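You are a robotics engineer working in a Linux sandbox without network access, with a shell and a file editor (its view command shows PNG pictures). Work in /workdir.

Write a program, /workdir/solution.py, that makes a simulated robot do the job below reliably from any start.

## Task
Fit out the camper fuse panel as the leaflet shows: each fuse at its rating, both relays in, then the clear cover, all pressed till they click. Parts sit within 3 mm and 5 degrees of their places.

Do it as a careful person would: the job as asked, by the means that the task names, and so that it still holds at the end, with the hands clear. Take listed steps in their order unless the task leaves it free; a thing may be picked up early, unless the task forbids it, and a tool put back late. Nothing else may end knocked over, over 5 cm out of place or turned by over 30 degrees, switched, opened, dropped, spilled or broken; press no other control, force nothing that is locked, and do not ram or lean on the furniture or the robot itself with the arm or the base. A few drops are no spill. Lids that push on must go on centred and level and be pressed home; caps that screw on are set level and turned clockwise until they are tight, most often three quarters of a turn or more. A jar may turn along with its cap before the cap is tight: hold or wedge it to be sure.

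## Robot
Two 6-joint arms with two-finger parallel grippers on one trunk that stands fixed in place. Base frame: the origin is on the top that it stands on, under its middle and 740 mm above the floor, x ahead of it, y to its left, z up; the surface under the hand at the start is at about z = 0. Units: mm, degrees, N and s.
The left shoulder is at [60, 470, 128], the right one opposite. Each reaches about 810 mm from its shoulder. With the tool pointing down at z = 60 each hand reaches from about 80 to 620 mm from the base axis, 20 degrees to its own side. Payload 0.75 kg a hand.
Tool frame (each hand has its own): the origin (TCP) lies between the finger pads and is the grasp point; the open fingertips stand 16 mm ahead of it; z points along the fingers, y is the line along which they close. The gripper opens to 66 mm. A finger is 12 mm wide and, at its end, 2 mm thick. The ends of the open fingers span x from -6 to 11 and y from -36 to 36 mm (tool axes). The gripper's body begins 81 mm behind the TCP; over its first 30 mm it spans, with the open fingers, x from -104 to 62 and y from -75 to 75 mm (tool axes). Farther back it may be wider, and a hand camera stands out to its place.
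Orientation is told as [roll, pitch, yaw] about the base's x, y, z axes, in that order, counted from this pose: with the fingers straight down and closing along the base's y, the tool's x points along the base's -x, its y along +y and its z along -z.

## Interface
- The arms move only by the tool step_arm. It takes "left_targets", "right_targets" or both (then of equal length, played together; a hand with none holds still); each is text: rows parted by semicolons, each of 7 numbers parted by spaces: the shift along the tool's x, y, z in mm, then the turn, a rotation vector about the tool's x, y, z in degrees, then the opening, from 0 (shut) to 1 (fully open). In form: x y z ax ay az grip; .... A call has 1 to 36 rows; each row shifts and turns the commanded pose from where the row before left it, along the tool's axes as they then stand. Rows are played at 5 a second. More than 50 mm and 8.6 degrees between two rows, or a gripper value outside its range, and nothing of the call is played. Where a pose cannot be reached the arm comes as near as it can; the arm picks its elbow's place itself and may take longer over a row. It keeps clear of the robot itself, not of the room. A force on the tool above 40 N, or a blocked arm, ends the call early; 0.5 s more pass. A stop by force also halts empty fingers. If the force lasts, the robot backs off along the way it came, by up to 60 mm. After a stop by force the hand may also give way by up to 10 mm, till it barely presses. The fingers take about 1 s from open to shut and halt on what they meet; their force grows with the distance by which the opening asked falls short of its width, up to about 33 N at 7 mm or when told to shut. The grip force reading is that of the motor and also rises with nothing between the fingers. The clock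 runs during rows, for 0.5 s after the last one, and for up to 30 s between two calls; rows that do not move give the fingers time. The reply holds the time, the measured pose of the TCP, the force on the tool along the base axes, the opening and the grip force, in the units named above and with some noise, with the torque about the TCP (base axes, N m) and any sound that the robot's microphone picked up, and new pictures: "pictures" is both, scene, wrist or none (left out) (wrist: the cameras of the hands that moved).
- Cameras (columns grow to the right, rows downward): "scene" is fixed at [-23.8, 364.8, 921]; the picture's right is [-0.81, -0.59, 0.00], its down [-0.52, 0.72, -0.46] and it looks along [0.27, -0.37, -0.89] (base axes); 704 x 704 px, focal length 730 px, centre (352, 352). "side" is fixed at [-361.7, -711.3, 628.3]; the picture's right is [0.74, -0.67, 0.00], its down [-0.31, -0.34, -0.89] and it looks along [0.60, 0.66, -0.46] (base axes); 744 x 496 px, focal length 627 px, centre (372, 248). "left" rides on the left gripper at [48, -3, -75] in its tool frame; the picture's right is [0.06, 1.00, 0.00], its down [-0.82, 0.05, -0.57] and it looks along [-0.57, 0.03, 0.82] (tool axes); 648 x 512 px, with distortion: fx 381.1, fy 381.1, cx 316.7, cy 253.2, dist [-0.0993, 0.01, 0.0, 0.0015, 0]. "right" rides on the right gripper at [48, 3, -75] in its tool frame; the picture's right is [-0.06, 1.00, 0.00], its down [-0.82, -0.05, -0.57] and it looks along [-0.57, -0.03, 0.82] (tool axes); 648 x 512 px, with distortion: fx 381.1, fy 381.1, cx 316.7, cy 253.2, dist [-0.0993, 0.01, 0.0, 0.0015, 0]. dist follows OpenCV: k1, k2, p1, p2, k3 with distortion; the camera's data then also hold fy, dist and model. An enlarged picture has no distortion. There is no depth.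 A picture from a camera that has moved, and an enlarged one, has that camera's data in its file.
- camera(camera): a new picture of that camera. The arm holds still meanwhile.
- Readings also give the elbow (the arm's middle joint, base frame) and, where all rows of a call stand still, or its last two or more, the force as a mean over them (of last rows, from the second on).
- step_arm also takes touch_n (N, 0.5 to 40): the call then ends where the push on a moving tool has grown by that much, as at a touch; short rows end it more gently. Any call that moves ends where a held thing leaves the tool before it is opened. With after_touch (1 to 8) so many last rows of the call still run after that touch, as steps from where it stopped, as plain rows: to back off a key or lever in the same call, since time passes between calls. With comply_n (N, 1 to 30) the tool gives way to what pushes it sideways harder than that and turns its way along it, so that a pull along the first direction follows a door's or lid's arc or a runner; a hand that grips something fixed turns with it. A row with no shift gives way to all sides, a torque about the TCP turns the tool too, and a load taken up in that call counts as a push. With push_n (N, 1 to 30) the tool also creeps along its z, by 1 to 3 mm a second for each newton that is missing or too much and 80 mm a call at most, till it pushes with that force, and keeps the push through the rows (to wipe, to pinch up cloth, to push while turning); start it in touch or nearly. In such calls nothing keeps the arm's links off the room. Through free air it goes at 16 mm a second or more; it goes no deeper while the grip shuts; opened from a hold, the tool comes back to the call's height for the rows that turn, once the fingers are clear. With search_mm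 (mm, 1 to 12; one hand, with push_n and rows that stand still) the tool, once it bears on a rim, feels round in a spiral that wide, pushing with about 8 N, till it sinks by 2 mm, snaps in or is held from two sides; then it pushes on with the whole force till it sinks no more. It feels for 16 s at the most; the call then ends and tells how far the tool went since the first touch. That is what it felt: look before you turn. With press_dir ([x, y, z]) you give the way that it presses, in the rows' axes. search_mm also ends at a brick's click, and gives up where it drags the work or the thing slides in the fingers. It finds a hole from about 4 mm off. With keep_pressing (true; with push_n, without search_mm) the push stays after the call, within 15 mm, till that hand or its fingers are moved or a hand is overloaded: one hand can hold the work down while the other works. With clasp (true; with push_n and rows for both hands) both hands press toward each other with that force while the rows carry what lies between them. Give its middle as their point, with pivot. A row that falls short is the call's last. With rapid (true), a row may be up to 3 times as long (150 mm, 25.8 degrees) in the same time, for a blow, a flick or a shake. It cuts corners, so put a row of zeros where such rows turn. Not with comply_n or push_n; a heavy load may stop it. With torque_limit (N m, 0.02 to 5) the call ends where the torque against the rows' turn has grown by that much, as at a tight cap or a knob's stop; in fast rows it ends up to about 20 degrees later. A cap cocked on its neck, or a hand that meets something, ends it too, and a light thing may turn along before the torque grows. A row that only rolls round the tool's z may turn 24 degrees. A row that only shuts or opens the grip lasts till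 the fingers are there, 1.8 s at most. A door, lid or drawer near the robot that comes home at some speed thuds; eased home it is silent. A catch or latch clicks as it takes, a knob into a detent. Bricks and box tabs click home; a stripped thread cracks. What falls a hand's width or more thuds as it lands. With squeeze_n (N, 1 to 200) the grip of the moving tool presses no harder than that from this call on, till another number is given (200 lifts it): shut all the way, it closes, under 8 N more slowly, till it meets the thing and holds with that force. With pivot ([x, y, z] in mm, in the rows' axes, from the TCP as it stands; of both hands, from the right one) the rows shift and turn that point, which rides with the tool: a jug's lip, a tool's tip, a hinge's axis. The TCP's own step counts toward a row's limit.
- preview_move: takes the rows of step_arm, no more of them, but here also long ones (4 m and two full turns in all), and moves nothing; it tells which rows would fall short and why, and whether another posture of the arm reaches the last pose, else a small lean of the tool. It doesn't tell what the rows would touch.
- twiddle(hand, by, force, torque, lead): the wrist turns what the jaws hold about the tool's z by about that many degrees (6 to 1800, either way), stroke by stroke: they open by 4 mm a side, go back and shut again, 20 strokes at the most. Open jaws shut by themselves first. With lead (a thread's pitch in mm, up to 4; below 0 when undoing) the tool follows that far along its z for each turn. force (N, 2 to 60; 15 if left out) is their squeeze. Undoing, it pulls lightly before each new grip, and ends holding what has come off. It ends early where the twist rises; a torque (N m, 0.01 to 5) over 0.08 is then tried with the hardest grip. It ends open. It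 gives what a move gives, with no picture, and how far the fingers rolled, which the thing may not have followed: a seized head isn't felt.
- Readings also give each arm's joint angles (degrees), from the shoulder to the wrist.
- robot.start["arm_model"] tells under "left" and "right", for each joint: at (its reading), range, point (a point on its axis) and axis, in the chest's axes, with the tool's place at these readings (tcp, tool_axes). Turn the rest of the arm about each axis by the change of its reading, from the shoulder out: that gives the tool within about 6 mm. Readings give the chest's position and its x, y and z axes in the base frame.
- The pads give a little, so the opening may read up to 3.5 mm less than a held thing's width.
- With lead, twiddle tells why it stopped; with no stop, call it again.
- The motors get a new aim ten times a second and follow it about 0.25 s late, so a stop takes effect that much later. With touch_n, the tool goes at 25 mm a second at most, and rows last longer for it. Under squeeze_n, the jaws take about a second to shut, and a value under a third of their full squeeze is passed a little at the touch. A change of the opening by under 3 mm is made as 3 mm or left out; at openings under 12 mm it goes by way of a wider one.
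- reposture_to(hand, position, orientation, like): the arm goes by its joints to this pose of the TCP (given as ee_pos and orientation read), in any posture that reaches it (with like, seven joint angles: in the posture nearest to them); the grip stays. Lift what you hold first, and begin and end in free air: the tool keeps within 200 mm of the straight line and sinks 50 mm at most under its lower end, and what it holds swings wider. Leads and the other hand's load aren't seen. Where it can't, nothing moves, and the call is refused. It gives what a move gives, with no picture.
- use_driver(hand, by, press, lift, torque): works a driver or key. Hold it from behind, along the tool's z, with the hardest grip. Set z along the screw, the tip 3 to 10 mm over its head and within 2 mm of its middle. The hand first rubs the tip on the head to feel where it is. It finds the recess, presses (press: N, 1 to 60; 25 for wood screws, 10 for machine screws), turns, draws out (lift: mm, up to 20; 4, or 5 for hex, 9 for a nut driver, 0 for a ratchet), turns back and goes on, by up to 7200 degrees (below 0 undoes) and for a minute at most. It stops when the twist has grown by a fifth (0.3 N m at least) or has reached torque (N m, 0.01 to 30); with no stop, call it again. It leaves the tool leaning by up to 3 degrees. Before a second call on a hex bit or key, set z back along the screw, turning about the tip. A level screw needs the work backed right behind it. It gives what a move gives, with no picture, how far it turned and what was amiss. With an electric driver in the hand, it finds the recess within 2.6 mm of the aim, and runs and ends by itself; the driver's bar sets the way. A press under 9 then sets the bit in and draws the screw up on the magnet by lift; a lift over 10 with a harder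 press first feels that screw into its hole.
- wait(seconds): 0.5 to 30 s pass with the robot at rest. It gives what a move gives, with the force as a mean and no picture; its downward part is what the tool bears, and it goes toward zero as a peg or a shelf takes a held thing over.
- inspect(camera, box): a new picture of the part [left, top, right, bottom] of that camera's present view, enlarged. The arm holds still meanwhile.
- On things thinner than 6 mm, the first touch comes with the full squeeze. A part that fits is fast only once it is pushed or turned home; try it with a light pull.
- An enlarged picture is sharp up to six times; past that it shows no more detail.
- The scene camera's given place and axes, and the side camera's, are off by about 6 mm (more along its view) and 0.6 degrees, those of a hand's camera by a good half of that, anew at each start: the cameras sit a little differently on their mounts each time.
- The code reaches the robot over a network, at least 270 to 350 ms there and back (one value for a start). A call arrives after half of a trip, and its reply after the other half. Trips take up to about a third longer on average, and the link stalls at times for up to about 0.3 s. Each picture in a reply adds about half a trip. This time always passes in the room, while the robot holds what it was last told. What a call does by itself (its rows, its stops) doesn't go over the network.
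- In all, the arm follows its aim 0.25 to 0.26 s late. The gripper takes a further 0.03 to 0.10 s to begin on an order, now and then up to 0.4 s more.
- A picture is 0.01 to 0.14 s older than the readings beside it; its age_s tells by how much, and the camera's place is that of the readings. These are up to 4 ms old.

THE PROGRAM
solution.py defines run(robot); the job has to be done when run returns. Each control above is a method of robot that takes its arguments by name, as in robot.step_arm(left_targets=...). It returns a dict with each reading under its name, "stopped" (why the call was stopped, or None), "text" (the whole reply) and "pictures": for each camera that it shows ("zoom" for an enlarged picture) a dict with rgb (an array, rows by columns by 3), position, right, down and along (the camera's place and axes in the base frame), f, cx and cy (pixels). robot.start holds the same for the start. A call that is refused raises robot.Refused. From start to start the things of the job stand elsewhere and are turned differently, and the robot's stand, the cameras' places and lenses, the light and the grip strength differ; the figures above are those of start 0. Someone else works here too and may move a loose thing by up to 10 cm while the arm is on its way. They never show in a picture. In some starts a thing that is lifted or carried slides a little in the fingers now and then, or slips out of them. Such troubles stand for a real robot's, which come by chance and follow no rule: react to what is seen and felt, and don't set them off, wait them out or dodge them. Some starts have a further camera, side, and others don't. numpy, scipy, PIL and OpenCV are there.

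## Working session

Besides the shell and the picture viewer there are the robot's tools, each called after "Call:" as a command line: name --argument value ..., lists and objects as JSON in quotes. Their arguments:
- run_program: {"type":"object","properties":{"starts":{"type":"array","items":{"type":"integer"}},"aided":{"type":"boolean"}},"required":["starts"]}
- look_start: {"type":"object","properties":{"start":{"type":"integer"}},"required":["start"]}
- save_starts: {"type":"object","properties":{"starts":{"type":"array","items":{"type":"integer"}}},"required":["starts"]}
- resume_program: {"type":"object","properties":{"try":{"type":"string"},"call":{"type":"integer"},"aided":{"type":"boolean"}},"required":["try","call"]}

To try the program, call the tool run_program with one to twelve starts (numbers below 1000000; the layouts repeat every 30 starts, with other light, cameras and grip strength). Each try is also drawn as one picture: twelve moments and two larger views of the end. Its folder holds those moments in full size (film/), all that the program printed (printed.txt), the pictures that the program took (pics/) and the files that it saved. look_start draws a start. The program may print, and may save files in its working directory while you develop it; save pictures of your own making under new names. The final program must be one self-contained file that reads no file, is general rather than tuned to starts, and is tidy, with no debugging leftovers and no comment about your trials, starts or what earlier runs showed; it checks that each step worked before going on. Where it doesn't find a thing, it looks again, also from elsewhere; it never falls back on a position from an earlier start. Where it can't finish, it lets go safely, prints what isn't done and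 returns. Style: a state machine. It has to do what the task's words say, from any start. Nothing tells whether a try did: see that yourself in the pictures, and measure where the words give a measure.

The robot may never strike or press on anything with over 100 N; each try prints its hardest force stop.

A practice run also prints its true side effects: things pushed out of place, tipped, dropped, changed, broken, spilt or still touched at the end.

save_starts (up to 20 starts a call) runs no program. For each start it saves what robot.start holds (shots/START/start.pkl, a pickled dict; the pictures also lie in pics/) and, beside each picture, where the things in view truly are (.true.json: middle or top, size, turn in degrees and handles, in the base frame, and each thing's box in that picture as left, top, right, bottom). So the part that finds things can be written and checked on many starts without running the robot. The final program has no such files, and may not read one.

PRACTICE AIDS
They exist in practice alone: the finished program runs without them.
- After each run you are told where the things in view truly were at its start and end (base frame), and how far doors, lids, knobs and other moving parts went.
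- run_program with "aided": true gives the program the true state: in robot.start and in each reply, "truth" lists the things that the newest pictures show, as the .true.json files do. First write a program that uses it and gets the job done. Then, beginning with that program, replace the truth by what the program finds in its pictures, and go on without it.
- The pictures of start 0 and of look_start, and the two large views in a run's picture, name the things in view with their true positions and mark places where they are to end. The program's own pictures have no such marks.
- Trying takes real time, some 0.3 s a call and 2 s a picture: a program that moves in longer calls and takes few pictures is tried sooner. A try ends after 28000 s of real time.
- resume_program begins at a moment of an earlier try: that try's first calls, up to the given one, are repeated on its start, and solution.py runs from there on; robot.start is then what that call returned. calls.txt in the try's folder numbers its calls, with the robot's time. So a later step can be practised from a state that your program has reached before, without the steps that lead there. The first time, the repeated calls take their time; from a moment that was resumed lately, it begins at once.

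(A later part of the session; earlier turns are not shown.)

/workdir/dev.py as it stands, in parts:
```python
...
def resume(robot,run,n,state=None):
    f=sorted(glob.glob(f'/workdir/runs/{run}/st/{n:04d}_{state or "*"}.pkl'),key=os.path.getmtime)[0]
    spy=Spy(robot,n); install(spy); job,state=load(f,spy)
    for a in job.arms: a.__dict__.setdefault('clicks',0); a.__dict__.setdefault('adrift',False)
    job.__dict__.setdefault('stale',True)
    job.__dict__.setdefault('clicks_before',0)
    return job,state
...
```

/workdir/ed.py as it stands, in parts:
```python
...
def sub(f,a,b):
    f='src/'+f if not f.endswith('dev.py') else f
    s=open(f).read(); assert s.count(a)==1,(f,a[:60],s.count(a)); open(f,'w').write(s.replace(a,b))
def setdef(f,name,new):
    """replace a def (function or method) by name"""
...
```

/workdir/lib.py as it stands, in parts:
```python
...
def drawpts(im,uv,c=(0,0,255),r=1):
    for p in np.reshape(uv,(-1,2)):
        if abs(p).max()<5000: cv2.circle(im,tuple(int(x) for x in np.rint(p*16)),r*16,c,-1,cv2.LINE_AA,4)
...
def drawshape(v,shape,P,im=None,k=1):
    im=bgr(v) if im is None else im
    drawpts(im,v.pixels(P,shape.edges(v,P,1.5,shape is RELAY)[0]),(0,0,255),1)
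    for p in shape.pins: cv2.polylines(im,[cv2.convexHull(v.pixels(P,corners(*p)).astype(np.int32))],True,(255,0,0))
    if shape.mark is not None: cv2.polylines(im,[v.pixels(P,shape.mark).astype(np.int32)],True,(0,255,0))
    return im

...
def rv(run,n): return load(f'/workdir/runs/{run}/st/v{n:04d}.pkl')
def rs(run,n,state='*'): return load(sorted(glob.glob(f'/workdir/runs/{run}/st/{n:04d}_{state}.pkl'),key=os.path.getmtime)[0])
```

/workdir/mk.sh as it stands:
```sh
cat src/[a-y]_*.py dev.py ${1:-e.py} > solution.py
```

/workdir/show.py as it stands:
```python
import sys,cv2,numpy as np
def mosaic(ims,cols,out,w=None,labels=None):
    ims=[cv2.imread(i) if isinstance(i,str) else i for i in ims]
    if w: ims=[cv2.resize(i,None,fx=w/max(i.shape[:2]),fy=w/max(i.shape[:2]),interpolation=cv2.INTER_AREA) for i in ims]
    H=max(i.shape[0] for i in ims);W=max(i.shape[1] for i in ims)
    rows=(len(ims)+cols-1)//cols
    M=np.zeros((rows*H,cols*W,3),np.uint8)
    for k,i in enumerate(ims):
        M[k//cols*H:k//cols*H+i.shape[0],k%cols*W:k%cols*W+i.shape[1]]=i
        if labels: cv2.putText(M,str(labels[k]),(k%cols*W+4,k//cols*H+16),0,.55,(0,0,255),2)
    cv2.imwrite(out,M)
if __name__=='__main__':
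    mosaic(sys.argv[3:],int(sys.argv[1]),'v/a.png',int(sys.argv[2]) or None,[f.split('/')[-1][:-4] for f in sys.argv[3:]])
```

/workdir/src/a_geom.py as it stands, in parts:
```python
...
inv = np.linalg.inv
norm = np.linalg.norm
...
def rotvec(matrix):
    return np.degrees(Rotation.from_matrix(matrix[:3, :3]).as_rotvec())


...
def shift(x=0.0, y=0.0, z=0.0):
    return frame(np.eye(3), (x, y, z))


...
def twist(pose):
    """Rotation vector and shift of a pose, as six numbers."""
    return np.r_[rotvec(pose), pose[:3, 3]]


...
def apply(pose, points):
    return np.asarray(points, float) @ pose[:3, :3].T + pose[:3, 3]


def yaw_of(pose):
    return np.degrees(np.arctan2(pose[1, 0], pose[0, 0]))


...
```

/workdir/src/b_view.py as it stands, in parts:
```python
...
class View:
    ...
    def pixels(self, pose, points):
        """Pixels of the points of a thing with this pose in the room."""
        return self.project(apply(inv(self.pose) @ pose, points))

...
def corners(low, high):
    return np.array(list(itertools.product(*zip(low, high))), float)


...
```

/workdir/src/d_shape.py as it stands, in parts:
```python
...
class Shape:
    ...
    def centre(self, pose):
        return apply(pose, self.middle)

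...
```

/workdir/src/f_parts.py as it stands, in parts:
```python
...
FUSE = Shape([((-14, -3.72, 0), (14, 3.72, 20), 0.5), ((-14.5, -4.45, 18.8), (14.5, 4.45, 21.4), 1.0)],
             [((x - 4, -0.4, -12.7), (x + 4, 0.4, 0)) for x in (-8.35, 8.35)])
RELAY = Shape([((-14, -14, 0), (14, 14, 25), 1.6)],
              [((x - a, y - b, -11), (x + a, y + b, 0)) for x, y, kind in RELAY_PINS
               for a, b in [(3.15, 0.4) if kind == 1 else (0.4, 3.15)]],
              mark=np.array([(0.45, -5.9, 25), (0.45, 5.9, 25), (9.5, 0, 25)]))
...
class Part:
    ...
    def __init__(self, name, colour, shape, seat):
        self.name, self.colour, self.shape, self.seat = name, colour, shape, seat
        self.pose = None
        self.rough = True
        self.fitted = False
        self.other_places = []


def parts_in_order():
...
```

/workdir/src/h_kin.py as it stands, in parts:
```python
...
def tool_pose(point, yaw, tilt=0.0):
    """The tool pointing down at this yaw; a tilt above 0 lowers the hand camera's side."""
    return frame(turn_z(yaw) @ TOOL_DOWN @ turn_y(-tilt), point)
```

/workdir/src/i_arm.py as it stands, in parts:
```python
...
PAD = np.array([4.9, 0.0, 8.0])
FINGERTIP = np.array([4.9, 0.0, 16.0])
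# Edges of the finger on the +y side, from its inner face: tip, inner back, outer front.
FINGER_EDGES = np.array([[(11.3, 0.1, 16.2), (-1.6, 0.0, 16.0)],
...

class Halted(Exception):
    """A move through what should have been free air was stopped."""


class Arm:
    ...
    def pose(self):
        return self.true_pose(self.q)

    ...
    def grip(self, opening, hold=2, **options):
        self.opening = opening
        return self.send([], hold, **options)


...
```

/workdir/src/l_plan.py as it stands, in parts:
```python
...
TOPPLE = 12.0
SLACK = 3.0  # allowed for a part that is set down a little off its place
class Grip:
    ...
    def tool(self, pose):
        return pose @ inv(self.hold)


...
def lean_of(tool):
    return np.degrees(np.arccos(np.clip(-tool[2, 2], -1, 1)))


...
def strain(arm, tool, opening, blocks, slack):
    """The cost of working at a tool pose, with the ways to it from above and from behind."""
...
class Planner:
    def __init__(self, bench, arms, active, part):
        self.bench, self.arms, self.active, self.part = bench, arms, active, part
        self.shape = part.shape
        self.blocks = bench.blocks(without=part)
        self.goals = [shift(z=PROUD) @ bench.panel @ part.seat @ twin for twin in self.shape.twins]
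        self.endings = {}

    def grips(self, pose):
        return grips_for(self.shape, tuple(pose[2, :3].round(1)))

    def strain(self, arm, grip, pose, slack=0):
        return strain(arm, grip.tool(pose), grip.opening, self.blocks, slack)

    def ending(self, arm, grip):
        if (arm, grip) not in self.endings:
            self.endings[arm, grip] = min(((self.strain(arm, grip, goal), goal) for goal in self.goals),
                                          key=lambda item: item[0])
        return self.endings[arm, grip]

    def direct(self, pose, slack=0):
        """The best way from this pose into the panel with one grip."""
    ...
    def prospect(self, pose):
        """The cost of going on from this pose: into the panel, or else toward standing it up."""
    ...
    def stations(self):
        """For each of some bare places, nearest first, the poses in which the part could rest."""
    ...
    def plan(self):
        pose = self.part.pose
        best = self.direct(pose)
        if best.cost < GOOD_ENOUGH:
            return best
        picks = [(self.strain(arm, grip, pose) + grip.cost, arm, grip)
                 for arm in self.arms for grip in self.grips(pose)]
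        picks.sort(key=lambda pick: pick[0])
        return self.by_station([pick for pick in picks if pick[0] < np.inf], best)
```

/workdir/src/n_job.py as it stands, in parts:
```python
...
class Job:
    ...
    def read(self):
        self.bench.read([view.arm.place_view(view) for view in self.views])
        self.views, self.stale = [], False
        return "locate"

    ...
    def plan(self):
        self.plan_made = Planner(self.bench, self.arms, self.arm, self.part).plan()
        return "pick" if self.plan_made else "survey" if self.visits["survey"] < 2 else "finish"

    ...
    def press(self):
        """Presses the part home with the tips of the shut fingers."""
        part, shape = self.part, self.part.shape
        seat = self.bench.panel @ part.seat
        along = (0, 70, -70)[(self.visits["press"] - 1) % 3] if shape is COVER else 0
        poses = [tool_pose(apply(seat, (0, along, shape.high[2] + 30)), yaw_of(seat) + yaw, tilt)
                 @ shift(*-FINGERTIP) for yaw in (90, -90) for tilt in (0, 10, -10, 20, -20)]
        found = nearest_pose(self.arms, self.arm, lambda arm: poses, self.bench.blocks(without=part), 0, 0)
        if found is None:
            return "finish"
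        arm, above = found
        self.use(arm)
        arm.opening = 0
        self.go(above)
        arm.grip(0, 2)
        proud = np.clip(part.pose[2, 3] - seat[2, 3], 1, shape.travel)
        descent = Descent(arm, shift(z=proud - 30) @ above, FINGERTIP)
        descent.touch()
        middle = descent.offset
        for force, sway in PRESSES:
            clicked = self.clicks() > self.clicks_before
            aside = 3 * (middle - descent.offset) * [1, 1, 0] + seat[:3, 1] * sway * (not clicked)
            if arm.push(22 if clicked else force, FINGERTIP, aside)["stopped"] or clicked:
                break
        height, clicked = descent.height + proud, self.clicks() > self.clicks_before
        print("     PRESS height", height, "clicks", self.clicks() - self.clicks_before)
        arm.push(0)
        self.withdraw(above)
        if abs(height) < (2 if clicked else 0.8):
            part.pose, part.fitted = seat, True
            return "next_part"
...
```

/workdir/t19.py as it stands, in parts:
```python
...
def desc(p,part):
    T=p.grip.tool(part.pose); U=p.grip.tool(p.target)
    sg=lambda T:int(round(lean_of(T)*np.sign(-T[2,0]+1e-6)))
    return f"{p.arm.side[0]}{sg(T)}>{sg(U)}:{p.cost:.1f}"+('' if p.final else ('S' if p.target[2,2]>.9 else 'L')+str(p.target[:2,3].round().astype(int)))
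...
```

View /workdir/runs/032_start4/film.png

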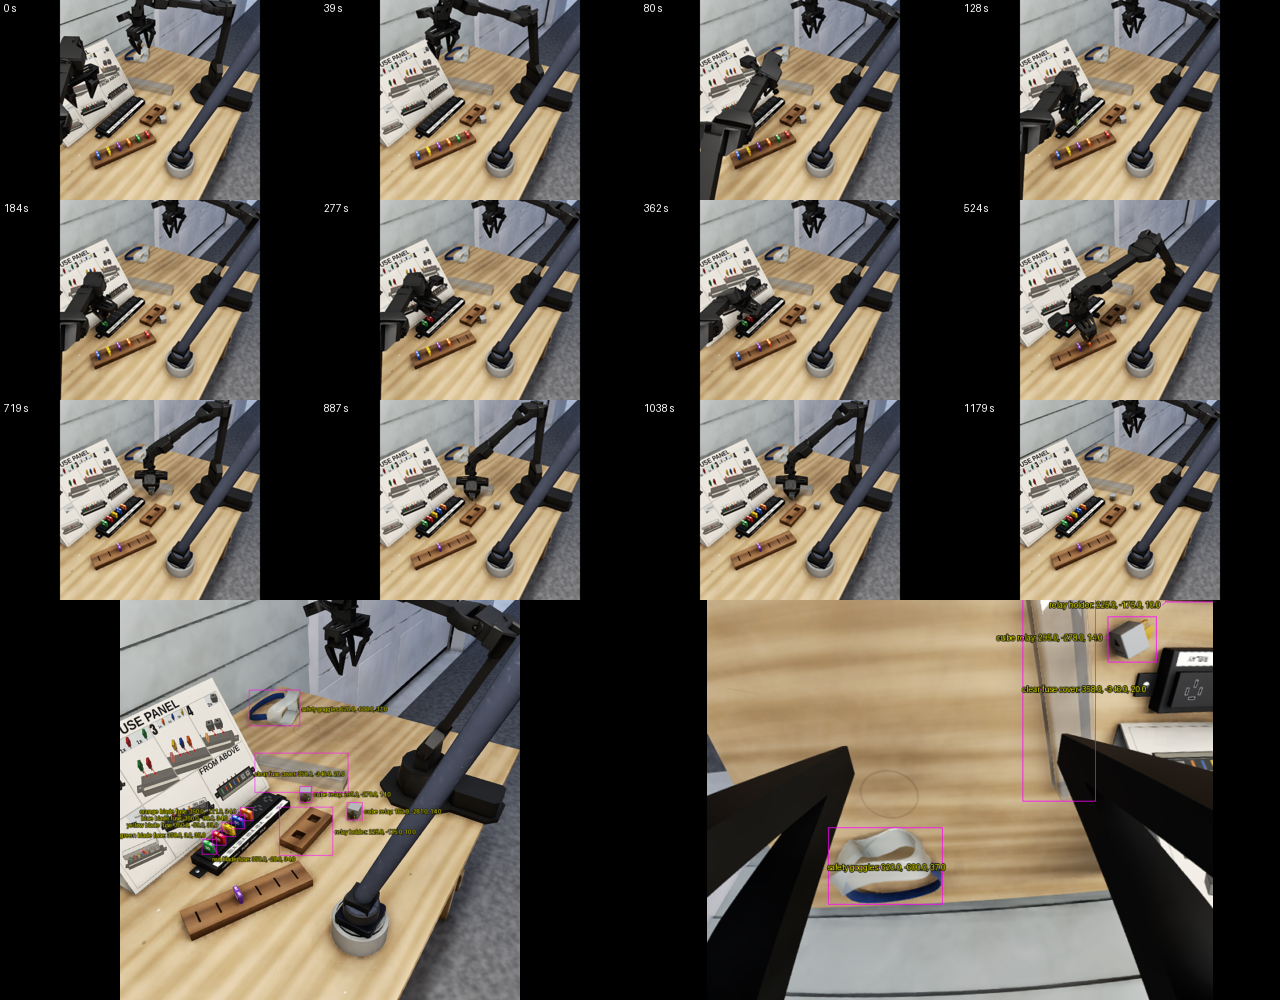

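```bash
cd /workdir; cat > t32.py <<'E'
from lib import *
j,_=rs('032_start4',346,'plan'); P=Planner(j.bench,j.arms,j.arm,j.part); pose=j.part.pose; print(twist(pose),RELAY.centre(pose),pose[:3,2])
print('direct',P.direct(pose).cost,'prospect',P.prospect(pose))
for arm in j.arms:
    for g in P.grips(pose):
        c=P.strain(arm,g,pose)
        if c<np.inf:
            print(arm.side,'lean %.0f'%lean_of(g.tool(pose)),'hold22 %.2f'%g.hold[2,2],'open',g.opening,'cost %.1f+%.1f'%(c,g.cost),'end %.1f'%P.ending(arm,g)[0], 'upright lean %.0f'%lean_of(g.tool(np.eye(4))))
for k,st in enumerate(P.stations()):
    if k>45: break
    print(k,RELAY.centre(st[0])[:2],np.array([P.prospect(r) for r in st[:12]]).round(1))
E
python t32.py; cat t19.py
```

```text
[ -29.3   110.6  -110.6   291.73 -271.04   14.  ] [ 297.92 -281.9    14.  ] [ 0.5  -0.87  0.  ]
direct inf prospect 6.765613390158331
right lean 45 hold22 0.71 open 42 cost 1.3+0.0 end inf upright lean 135
right lean 35 hold22 -0.57 open 42 cost 0.8+0.0 end inf upright lean 55
right lean 20 hold22 -0.34 open 42 cost 0.2+0.0 end inf upright lean 70
right lean 20 hold22 -0.34 open 42 cost 0.2+0.0 end inf upright lean 70
right lean 0 hold22 -0.00 open 42 cost 0.0+0.0 end inf upright lean 90
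right lean 0 hold22 -0.00 open 35 cost 0.0+1.0 end inf upright lean 90
right lean 0 hold22 -0.00 open 35 cost 0.0+2.1 end inf upright lean 90
right lean 0 hold22 -0.00 open 40 cost 0.0+2.1 end inf upright lean 90
right lean 0 hold22 -0.00 open 42 cost 0.0+0.0 end inf upright lean 90
right lean 0 hold22 -0.00 open 35 cost 0.0+1.0 end inf upright lean 90
right lean 0 hold22 -0.00 open 35 cost 0.0+2.1 end inf upright lean 90
right lean 0 hold22 -0.00 open 40 cost 0.0+2.1 end inf upright lean 90
0 [ 300. -280.] [0. 0. 0. 0. 0. 0. 0. 0. 0. 0. 0. 0.]
1 [ 300. -440.] [0. 0. 0. 0. 0. 0. 0. 0. 0. 0. 0. 0.]
2 [ 260. -440.] [0. 0. 0. 0. 0. 0. 0. 0. 0. 0. 0. 0.]
3 [ 340. -440.] [0. 0. 0. 0. 0. 0. 0. 0. 0. 0. 0. 0.]
4 [ 420. -400.] [0. 0. 0. 0. 0. 0. 0. 0. 0. 0. 0. 0.]
5 [ 220. -440.] [0. 0. 0. 0. 0. 0. 0. 0. 0. 0. 0. 0.]
6 [ 380. -440.] [0. 0. 0. 0. 0. 0. 0. 0. 0. 0. 0. 0.]
7 [ 300. -480.] [0. 0. 0. 0. 0. 0. 0. 0. 0. 0. 0. 0.]
8 [ 420. -440.] [0. 0. 0. 0. 0. 0. 0. 0. 0. 0. 0. 0.]
9 [ 460. -400.] [0. 0. 0. 0. 0. 0. 0. 0. 0. 0. 0. 0.]
10 [ 260. -480.] [0. 0. 0. 0. 0. 0. 0. 0. 0. 0. 0. 0.]
11 [ 340. -480.] [0. 0. 0. 0. 0. 0. 0. 0. 0. 0. 0. 0.]
12 [ 220. -480.] [0. 0. 0. 0. 0. 0. 0. 0. 0. 0. 0. 0.]
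13 [ 380. -480.] [0. 0. 0. 0. 0. 0. 0. 0. 0. 0. 0. 0.]
14 [ 140. -120.] [0. 0. 0. 0. 0. 0. 0. 0. 0. 0. 0. 0.]
15 [ 460. -440.] [0. 0. 0. 0. 0. 0. 0. 0. 0. 0. 0. 0.]
16 [ 420. -480.] [0. 0. 0. 0. 0. 0. 0. 0. 0. 0. 0. 0.]
17 [260. -40.] [0. 0. 0. 0. 0. 0. 0. 0. 0. 0. 0. 0.]
18 [ 460. -480.] [0. 0. 0. 0. 0. 0. 0. 0. 0. 0. 0. 0.]
19 [140.  80.] [0.1 0.  0.  0.  0.  0.1 0.1 0.  0.  0.  0.  0.1]
20 [340. 120.] [1.3 1.6 1.3 1.6 1.3 1.  1.3 inf inf inf 1.5 1. ]
21 [140. 120.] [0.4 0.3 0.5 0.7 0.5 0.2 0.4 0.3 0.8 0.7 0.5 0.2]
22 [340. 160.] [3.  3.2 2.2 2.8 2.9 1.9 2.5 inf inf inf inf 1.9]
23 [180. 160.] [1.  1.4 1.2 1.3 1.5 0.9 1.  1.2 inf 3.  1.8 0.9]
24 [140. 160.] [0.9 1.1 1.  1.2 1.3 0.7 0.9 1.  3.  1.2 1.8 0.7]
25 [300. 200.] [3.  inf 3.1 3.  3.  2.8 2.9 inf inf 3.  3.  3. ]
26 [340. 200.] [3.  3.8 inf 3.  3.  3.  3.  inf inf inf 3.  3. ]
27 [380. 200.] [3.  3.7 inf 3.  3.  3.  inf inf inf inf inf 3. ]
28 [180. 200.] [1.7 inf 1.9 2.  3.  1.9 1.7 2.9 3.  3.  3.  1.9]
29 [140. 200.] [1.5 inf 1.8 1.8 2.8 1.8 1.5 2.5 3.  3.  3.  1.8]
30 [460. 200.] [3.  3.5 inf inf inf inf inf inf inf inf inf inf]
31 [300. 240.] [3.  3.7 inf 3.  3.  3.  3.  inf inf 3.  3.  3. ]
32 [260. 240.] [3.  inf 3.5 3.  3.  3.  3.  inf inf 3.  3.  3. ]
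33 [340. 240.] [3.  3.6 inf 3.  3.  3.  3.  inf inf inf 3.  3. ]
34 [220. 240.] [3.  inf 3.2 3.  3.  3.  3.  inf inf 3.  3.  3. ]
35 [380. 240.] [3.  3.4 inf 3.  3.  3.  inf inf inf 3.  3.  3. ]
36 [180. 240.] [3.  inf 3.  3.  3.  3.  2.9 inf inf 3.  3.  3. ]
37 [420. 240.] [3.  3.4 inf 3.2 3.  inf inf inf inf inf 3.  3. ]
38 [140. 240.] [inf inf 3.  3.  3.  3.  2.9 inf 3.  3.  3.  3. ]
39 [460. 240.] [3.  3.3 inf 3.3 inf inf inf inf inf inf 3.  3. ]
40 [300. 280.] [3.  3.4 inf 3.  3.  3.  3.  inf inf 3.  3.  3. ]
41 [260. 280.] [ 3. inf inf  3.  3.  3.  3. inf inf  3.  3.  3.]
42 [340. 280.] [3.  3.3 inf 3.  3.  3.  3.  3.  inf 3.  3.  3. ]
43 [220. 280.] [ 3. inf inf  3.  3.  3.  3. inf inf  3.  3.  3.]
44 [380. 280.] [3.  3.2 inf 3.2 3.  3.  inf inf inf 3.  3.  3. ]
45 [180. 280.] [inf inf inf  3.  3.  3. inf inf inf  3.  3.  3.]
from lib import *
def desc(p,part):
    T=p.grip.tool(part.pose); U=p.grip.tool(p.target)
    sg=lambda T:int(round(lean_of(T)*np.sign(-T[2,0]+1e-6)))
    return f"{p.arm.side[0]}{sg(T)}>{sg(U)}:{p.cost:.1f}"+('' if p.final else ('S' if p.target[2,2]>.9 else 'L')+str(p.target[:2,3].round().astype(int)))
for i in (map(int,sys.argv[1:]) if sys.argv[1:] else range(30)):
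    A,B=truebench(i); act=A[0]; s=f'{i}: '; t0=time.time()
    for part in B.parts:
        for k in range(4):
            p=Planner(B,A,act,part).plan()
            if p is None: s+='NONE '; break
            s+=desc(p,part)+' '; act=p.arm; part.pose=p.target
            if p.final: break
        part.pose=B.panel@part.seat; s+='| '
    print(s,round(time.time()-t0,1))
```

```bash
cd /workdir; cat > p1.py <<'E'
from ed import *
setdef('l_plan.py','prospect','''    @functools.cached_property
    def stands(self):
        """Poses in which the part could stand upright, each with the cost of going on from it."""
        return [(rest, self.direct(rest, SLACK).cost)
                for station in itertools.islice(self.stations(), 12)
                for rest in station if rest[2, 2] > 0.9]

    def standing(self, arm, grip):
        """The cost of standing the part up with this grip, and of going on from there."""
        if (arm, grip) not in self.standings:
            self.standings[arm, grip] = min(
                [self.strain(arm, grip, shift(z=2) @ rest, 1) + onward
                 for rest, onward in self.stands if onward < np.inf], default=np.inf)
        return self.standings[arm, grip]

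    def prospect(self, pose):
        """The cost of going on from this pose: into the panel, or else by standing it up."""
        if any(norm((pose - other)[:3, 3]) < 25 and norm(rotvec(inv(other) @ pose)) < 20
               for other in self.part.rests):
            return np.inf
        if self.shape is FUSE and pose[2, 2] > 0.9:
            return TOPPLE
        cost = self.direct(pose, SLACK).cost
        if cost == np.inf and self.shape is RELAY and abs(pose[2, 2]) < 0.5:
            cost = 3 + min([self.strain(arm, grip, pose, SLACK) + self.standing(arm, grip)
                            for arm in self.arms for grip in self.grips(pose)
                            if grip.hold[2, 2] < -0.5 and self.standing(arm, grip) < np.inf],
                           default=np.inf)
        return cost
''')
sub('l_plan.py','        self.endings = {}\n','        self.endings, self.standings = {}, {}\n')
sub('l_plan.py','''        picks = [(self.strain(arm, grip, pose) + grip.cost, arm, grip)
''','''        self.part.rests.append(pose)
        picks = [(self.strain(arm, grip, pose) + grip.cost, arm, grip)
''')
sub('f_parts.py','        self.other_places = []\n','        self.other_places = []\n        self.rests = []\n')
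# press with the fingertips' lowest edge
sub('n_job.py','''        poses = [tool_pose(apply(seat, (0, along, shape.high[2] + 30)), yaw_of(seat) + yaw, tilt)
                 @ shift(*-FINGERTIP) for yaw in (90, -90) for tilt in (0, 10, -10, 20, -20)]
''','''        poses = [tool_pose(apply(seat, (0, along, shape.high[2] + 30)), yaw_of(seat) + yaw, tilt)
                 for yaw in (90, -90) for tilt in (0, 10, -10, 20, -20)]
        poses = [pose @ shift(*-fingertip(pose)) for pose in poses]
''')
sub('n_job.py','shift(z=proud - 30) @ above, FINGERTIP)','shift(z=proud - 30) @ above, fingertip(above))')
sub('n_job.py','22 if clicked else force, FINGERTIP, aside)','22 if clicked else force, descent.point, aside)')
sub('i_arm.py','FINGERTIP = np.array([4.9, 0.0, 16.0])\n','')
sub('i_arm.py','''class Halted(Exception):''','''def fingertip(tool):
    """The lowest point of the shut fingers: the middle of their end, or its edge if they lean."""
    return np.array([4.9 - 6.0 * np.clip(8 * tool[2, 0], -1, 1), 0.0, 16.0])


class Halted(Exception):''')
sub('dev.py',"    job.__dict__.setdefault('stale',True)\n","    for p in job.bench.parts: p.__dict__.setdefault('rests',[])\n")
E
python p1.py; sh mk.sh; cat > t32.py <<'E'
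from lib import *
exec(open('t19.py').read().split('for i in')[0])
for n in (280,346):
    j,_=rs('032_start4',n,'plan'); part=j.part; part.rests=[]; t0=time.time()
    for k in range(4):
        p=Planner(j.bench,j.arms,j.arm,part).plan(); print(desc(p,part),round(time.time()-t0,1)); part.pose=p.target
        if p.final: break
E
python t32.py; python t19.py
```

```text
r-20>-20:8.0L[ 134 -109] 4.6
r45>-45:4.0S[ 140 -120] 6.8
r0>0:0.0 6.8
r0>0:7.0L[ 300 -292] 3.6
r45>-45:4.0S[ 300 -440] 5.1
r0>0:0.0 5.2
0: l0>0:0.0 | l0>0:0.0 | l-10>-10:0.1 | l-10>-10:0.2 | r0>0:0.4 | l45>-45:4.0S[220  40] r0>0:0.4 | r0>0:6.2L[ 272 -240] r55>-35:2.7 | r0>0:0.0 |  5.8
1: l-10>-10:0.1 | l20>20:0.5 | r-20>-20:0.9 | r-28>-28:1.4 | r0>0:0.0 | l0>0:4.2L[134  11] r-35>55:3.1 | r55>-35:2.7 | r0>0:0.0 |  2.7
2: l0>0:0.0 | l0>0:0.0 | l-10>-10:0.1 | l-10>-10:0.2 | l-20>-20:0.5 | r45>-45:2.9 | r0>0:4.2L[ 191 -286] r55>-35:2.7 | r0>0:0.0 |  2.1
3: l0>0:0.0 | l-10>-10:0.1 | l-20>-20:0.5 | l-20>-20:0.9 | r-10>-10:0.7 | l0>0:4.0L[174 -29] r45>-45:2.9 | r0>0:6.1L[ 306 -291] r45>-45:2.5 | r0>0:0.0 |  4.2
4: l0>0:0.0 | l-10>-10:0.1 | l-20>-20:0.5 | l-20>-20:0.9 | r0>0:0.4 | r45>-45:4.6S[ 140 -160] r0>0:0.0 | r0>0:4.2L[ 134 -149] r-35>55:2.7 | r10>10:0.1 |  4.1
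5: l-10>-10:0.4 | r0>0:0.4 | r-20>-20:0.5 | r-28>-28:1.1 | r0>0:0.0 | r0>0:4.2L[134  11] r-35>55:2.7 | r0>0:4.0L[ 146 -251] r45>-45:2.5 | r0>0:0.0 |  4.1
6: l0>0:0.0 | l10>10:0.1 | l-20>-20:0.5 | l-20>-20:0.9 | r0>0:0.4 | r45>-45:2.5 | r45>-45:4.0S[ 180 -280] r0>0:0.0 | r0>0:0.0 |  2.2
7: l-10>-10:0.1 | l20>20:0.5 | l-20>-20:0.9 | l-28>-28:1.5 | r0>0:0.4 | r0>0:5.2L[ 174 -149] r-35>55:2.7 | r45>-45:4.0S[140 -80] r0>0:0.0 | r0>0:0.0 |  4.1
8: r0>0:0.4 | r0>0:0.0 | r-10>-10:0.1 | r-20>-20:0.5 | r0>0:0.0 | r45>-45:4.0S[ 140 -240] r0>0:0.0 | r0>0:4.2L[ 174 -189] r-35>55:2.7 | r0>0:0.0 |  4.2
9: l-10>-10:0.1 | l20>20:0.5 | r10>10:0.7 | r20>20:0.8 | r0>0:0.0 | r45>-45:4.0S[300 -40] r0>0:0.0 | r0>0:4.2L[ 254 -309] r-35>55:2.7 | r0>0:0.0 |  4.1
10: l0>0:0.0 | l0>0:0.0 | l0>0:0.0 | l0>0:0.0 | l-10>-10:0.1 | r0>0:4.4L[129 -86] r45>-45:2.5 | r0>0:4.0L[ 266 -211] r45>-45:2.5 | r0>0:0.0 |  4.4
11: l0>0:0.0 | l10>10:0.1 | l-10>-10:0.3 | l-20>-20:0.5 | r0>0:0.4 | l0>0:4.0L[254  11] r45>-45:2.9 | r45>-45:4.0S[ 220 -240] r0>0:0.0 | r0>0:0.0 |  4.7
12: l0>0:0.0 | l10>10:0.1 | l-10>-10:0.3 | l-20>-20:0.5 | r-20>-20:0.9 | r0>0:4.0L[ 186 -211] r45>-45:2.5 | r0>0:4.2L[ 254 -309] r-35>55:2.7 | r0>0:0.0 |  3.6
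13: l0>0:0.0 | l-10>-10:0.1 | l-10>-10:0.3 | l-20>-20:0.5 | l-28>-28:1.0 | r-35>55:3.1 | r55>-35:2.7 | r0>0:0.0 |  0.5
14: l0>0:0.0 | l-10>-10:0.1 | l-10>-10:0.3 | l-20>-20:0.5 | r-10>-10:0.5 | r-35>55:2.9 | r0>0:4.2L[ 454 -349] r-35>55:2.7 | r0>0:0.0 |  1.8
15: l0>0:0.0 | l0>0:0.0 | l-10>-10:0.1 | l-10>-10:0.2 | l-20>-20:0.5 | r45>-45:2.9 | r0>0:4.2L[ 151 -114] r55>-35:2.7 | r0>0:0.0 |  2.4
16: l0>0:0.0 | l-10>-10:0.1 | l-10>-10:0.3 | l-20>-20:0.5 | r-10>-10:0.8 | r45>-45:2.5 | r0>0:4.0L[ 191 -114] r45>-45:2.5 | r0>0:0.0 |  2.2
17: l0>0:0.0 | l0>0:0.0 | l0>0:0.0 | l-10>-10:0.1 | l-20>-20:0.5 | r0>0:4.6L[191 -74] r55>-35:2.7 | r0>0:4.0L[ 346 -211] r45>-45:2.5 | r-10>-10:0.1 |  5.0
18: l-10>-10:0.1 | l20>20:0.5 | l-20>-20:1.0 | l-28>-28:1.5 | r-20>-20:0.9 | r45>-45:2.5 | r35>-55:3.3 | r0>0:0.0 |  0.6
19: l0>0:0.0 | l0>0:0.0 | l-10>-10:0.1 | l-10>-10:0.2 | l-20>-20:0.5 | r45>-45:4.4S[140 -80] r0>0:0.0 | r0>0:4.0L[ 306 -251] r45>-45:2.5 | r0>0:0.0 |  4.6
20: l0>0:0.0 | l0>0:0.0 | l0>0:0.0 | l-10>-10:0.1 | l-20>-20:0.5 | r45>-45:4.4S[ 180 -160] r0>0:0.0 | r45>-45:2.5 | r-10>-10:0.1 |  2.6
21: l0>0:0.0 | l-10>-10:0.1 | l-10>-10:0.3 | l-20>-20:0.5 | r-20>-20:0.9 | r55>-35:2.7 | r45>-45:4.0S[ 220 -240] r0>0:0.0 | r0>0:0.0 |  2.1
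22: l0>0:0.0 | l-10>-10:0.1 | l-10>-10:0.3 | l-20>-20:0.5 | r10>10:0.5 | r45>45:7.2L[ 174 -189] r-35>55:2.7 | r0>0:0.0 | r0>0:0.0 |  4.8
23: r0>0:0.4 | r0>0:0.0 | r20>20:0.6 | r28>28:1.4 | r0>0:0.0 | r45>-45:4.0S[ 220 -120] r0>0:0.0 | r45>-45:4.0S[ 140 -240] r0>0:0.0 | r0>0:0.0 |  4.2
24: l-10>-10:0.1 | l20>20:0.5 | l-20>-20:1.0 | l-28>-28:1.5 | r20>20:1.1 | r0>0:4.2L[311 -86] r55>-35:2.7 | r0>0:6.2L[ 311 -126] r55>-35:2.7 | r0>0:0.0 |  3.8
25: l0>0:0.0 | l-10>-10:0.1 | l-10>-10:0.3 | l-20>-20:0.5 | r-20>-20:0.9 | r0>0:4.2L[191 -74] r55>-35:2.7 | r45>-45:4.0S[ 220 -240] r0>0:0.0 | r0>0:0.0 |  4.1
26: l0>0:0.0 | l0>0:0.0 | l0>0:0.0 | l-10>-10:0.1 | l-20>-20:0.5 | l0>0:4.4L[312  40] r45>-45:2.9 | r0>0:4.0L[ 346 -211] r45>-45:2.5 | r-10>-10:0.1 |  4.0
27: l0>0:0.0 | l0>0:0.0 | l0>0:0.0 | l-10>-10:0.1 | l-20>-20:0.5 | r0>0:4.9L[ 191 -114] r55>-35:2.7 | r0>0:6.3L[ 214 -229] r-35>55:2.7 | r-10>-10:0.1 |  5.8
28: l-10>-10:0.1 | l20>20:0.5 | r20>20:0.9 | r28>28:1.0 | r0>0:0.0 | r0>0:4.2L[272 -40] r-35>55:2.7 | r0>0:4.2L[ 174 -149] r-35>55:2.7 | r0>0:0.0 |  3.8
29: l0>0:0.0 | l-10>-10:0.1 | l-10>-10:0.3 | l-20>-20:0.5 | r-20>-20:0.9 | l0>0:4.2L[174  51] r55>-35:3.1 | r35>-55:2.7 | r0>0:0.0 |  3.0
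```

```bash
cd /workdir; sh mk.sh; python -c "import ast;ast.parse(open('solution.py').read());print('ok')"; grep -c "def standing" solution.py; sed -n '/^\[296\]/,/^\[371\]/p' runs/032_start3/printed.txt | cut -c1-175
```

```text
ok
1
[296] t=610 locate first relay left
     find_part v299 q=0.73 [141.45   0.78  14.  ] up [-1.  0.  0.] moved [1.45 0.78 0.  ]
[299] t=620 plan first relay left
     plan right 45 > -45 open 42 cost 3.2 final cpu 0.0
[299] t=620 pick first relay left
     find_again v303 q=0.38 fill=0.66 [ 2.13  0.   -0.    1.15 -0.78 -0.4 ]
     find_held v308 q=0.74 w=26.8 [  1.58 -10.03  -0.13   4.76   0.18  -1.4 ]
[309] t=651 carry first relay right
     find_held v310 q=0.46 w=26.8 [ 0.39  4.03  0.17 -1.84  0.37 -0.28]
     find_held v313 q=0.74 w=26.8 [-1.75 -4.18 -0.74  1.81 -0.53 -0.67]
[313] t=663 insert first relay right
     panel here v314 None
     touch 7 [-0.56 -1.3   1.38] F [-1.4 -0.7  2.8] rot [1.12 0.26 0.63]
   !! 322 step ['the right tool went : [2.4, -2.1, -2.4]']
   !! 323 step ['stopped in row 1 (right hand): the force on the tool changed by as much as was asked; the commanded ']
     find_held v324 q=0.81 w=26.8 [ 0.31  7.32  0.65 -4.1  -0.34  5.36]
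     SEEK [ 2.89  6.21  3.69  0.43 -1.3  10.46] tip [-0.77 -0.79 -0.46]
     touch 3 [-1.16 -0.45  0.04] F [0.4 1.2 4.5] rot [-0.69  1.01  0.07]
   !! 330 step ['the right tool went : [-7.6, -3.5, -0.1]']
   !! 331 step ['stopped in row 3 (right hand): the force on the tool changed by as much as was asked; the commanded ']
     find_held v332 q=0.84 w=26.8 [-0.1   0.37 -0.02 -0.05 -0.01  0.09]
     SEEK [-0.54  0.57 -0.13 -6.74 -4.21 10.84] tip [-6.84 -4.33 -0.16]
     touch 5 [ 0.52 -0.65  1.42] F [0.  2.5 4.2] rot [0.06 0.67 0.51]
   !! 340 step ['the right tool went : [-7.3, -6.9, -0.4]']
   !! 341 step ['stopped in row 4 (right hand): the force on the tool changed by as much as was asked; the commanded ']
     find_held v342 q=0.82 w=26.8 [-0.54  0.8  -0.17 -0.14 -0.05  0.27]
     SEEK [ 0.09  0.37  1.44 -5.24 -4.84 10.79] tip [-5.3  -4.83 -0.21]
     touch 6 [0.23 0.66 0.64] F [-0.7  1.7  3.8] rot [1.1  1.31 1.05]
   !! 351 step ['the right tool went : [1.3, 0.9, -1.4]']
   !! 352 step ['stopped in row 2 (right hand): the force on the tool changed by as much as was asked; the commanded ']
     find_held v353 q=0.83 w=26.8 [-0.41  6.31  0.03 -1.13 -0.07  1.26]
     SEEK [ 0.72  6.82  2.62  1.09  0.25 10.67] tip [-0.22  0.36 -0.25]
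[355] t=769 put_aside first relay right
     find_held v358 q=0.70 w=26.8 [-0.21 -1.22  0.15  0.17 -0.11  0.04]
[358] t=789 set_down first relay right
     touch 9 [1.23 1.07 0.86] F [-3.6  1.3 13.2] rot [0.18 2.74 1.35]
       f7 [1.72 0.86 0.77] [0.9 0.1 6.1] lead [-0.14 -0.14  0.11  0.47 -0.06 -0.38] rot [0.38 2.74 0.88]
       f2 [2.12 0.56 0.77] [-0.7  2.5  2.8] lead [-0.1  -0.28 -0.09  0.28  0.4   0.16] rot [0.38 2.74 0.88]
[371] t=809 locate first relay right
```

```bash
cd /workdir; sed -n '/^\[371\]/,/^\[403\]/p' runs/032_start3/printed.txt | cut -c1-175; cat > t33.py <<'E'
from lib import *
R='032_start3'; ims=[]
for n,m in ((299,299),(313,313),(314,313),(353,355),(374,374),(389,389),(390,389)):
    v=rv(R,n); j=rs(R,m)[0]
    P=j.part.pose if j.grip is None else v.tool@j.grip.hold
    im=drawshape(v,RELAY,P)
    if n in(314,390):
        S=j.bench.panel@j.part.seat
        for p in RELAY.pins: drawpts(im,v.pixels(S,corners(*p)*[1,1,0]),(0,255,255),1)
    ims.append(im)
mosaic(ims,4,'v/a.png',490)
E
python t33.py
```

```text
[371] t=809 locate first relay right
     find_part v374 q=0.80 [ 143.76 -159.28   14.  ] up [-0. -1.  0.] moved [3.76 0.72 0.  ]
[374] t=818 plan first relay right
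     plan right 45 > -45 open 42 cost 2.5 final cpu 0.0
[374] t=818 pick first relay right
     find_again v377 q=0.78 fill=0.80 [-0.    0.24 -0.   -0.08  0.4   1.46]
     find_held v384 q=0.88 w=26.8 [-0.41 -0.35 -0.05  0.41 -0.58 -0.55]
[385] t=842 carry first relay right
     find_held v386 q=0.87 w=26.8 [-0.01  0.24 -0.35 -0.06  0.03 -0.05]
     find_held v389 q=0.88 w=26.8 [ 0.69 -0.35  0.05  0.09  0.1   0.37]
[389] t=857 insert first relay right
     panel here v390 (4, array([-0.16, -0.24,  0.08, -0.2 ,  0.2 , -0.32]))
     touch 6 [0.18 0.   0.79] F [2.7 0.5 3.8] rot [-1.37 -1.03 -1.13]
   !! 397 step ['the right tool went : [-2.1, -1.8, -5.1]']
   !! 398 step ['stopped in row 2 (right hand): the force on the tool changed by as much as was asked; the commanded ']
     find_held v399 q=0.84 w=26.8 [-2.55  0.89  1.36 -0.17 -0.75  0.74]
     SEEK [-3.43 -2.1  -0.41 -0.47 -0.38  6.95] tip [-0.05 -1.05 -4.02]
       f2 [ 0.71  0.92 -4.84] [ -5.8 -11.1   9.1] lead [-0.31  0.73 -1.42 -1.79  0.48  2.94] rot [-0.43 -4.43 -0.82]
[403] t=892 press first relay right
```

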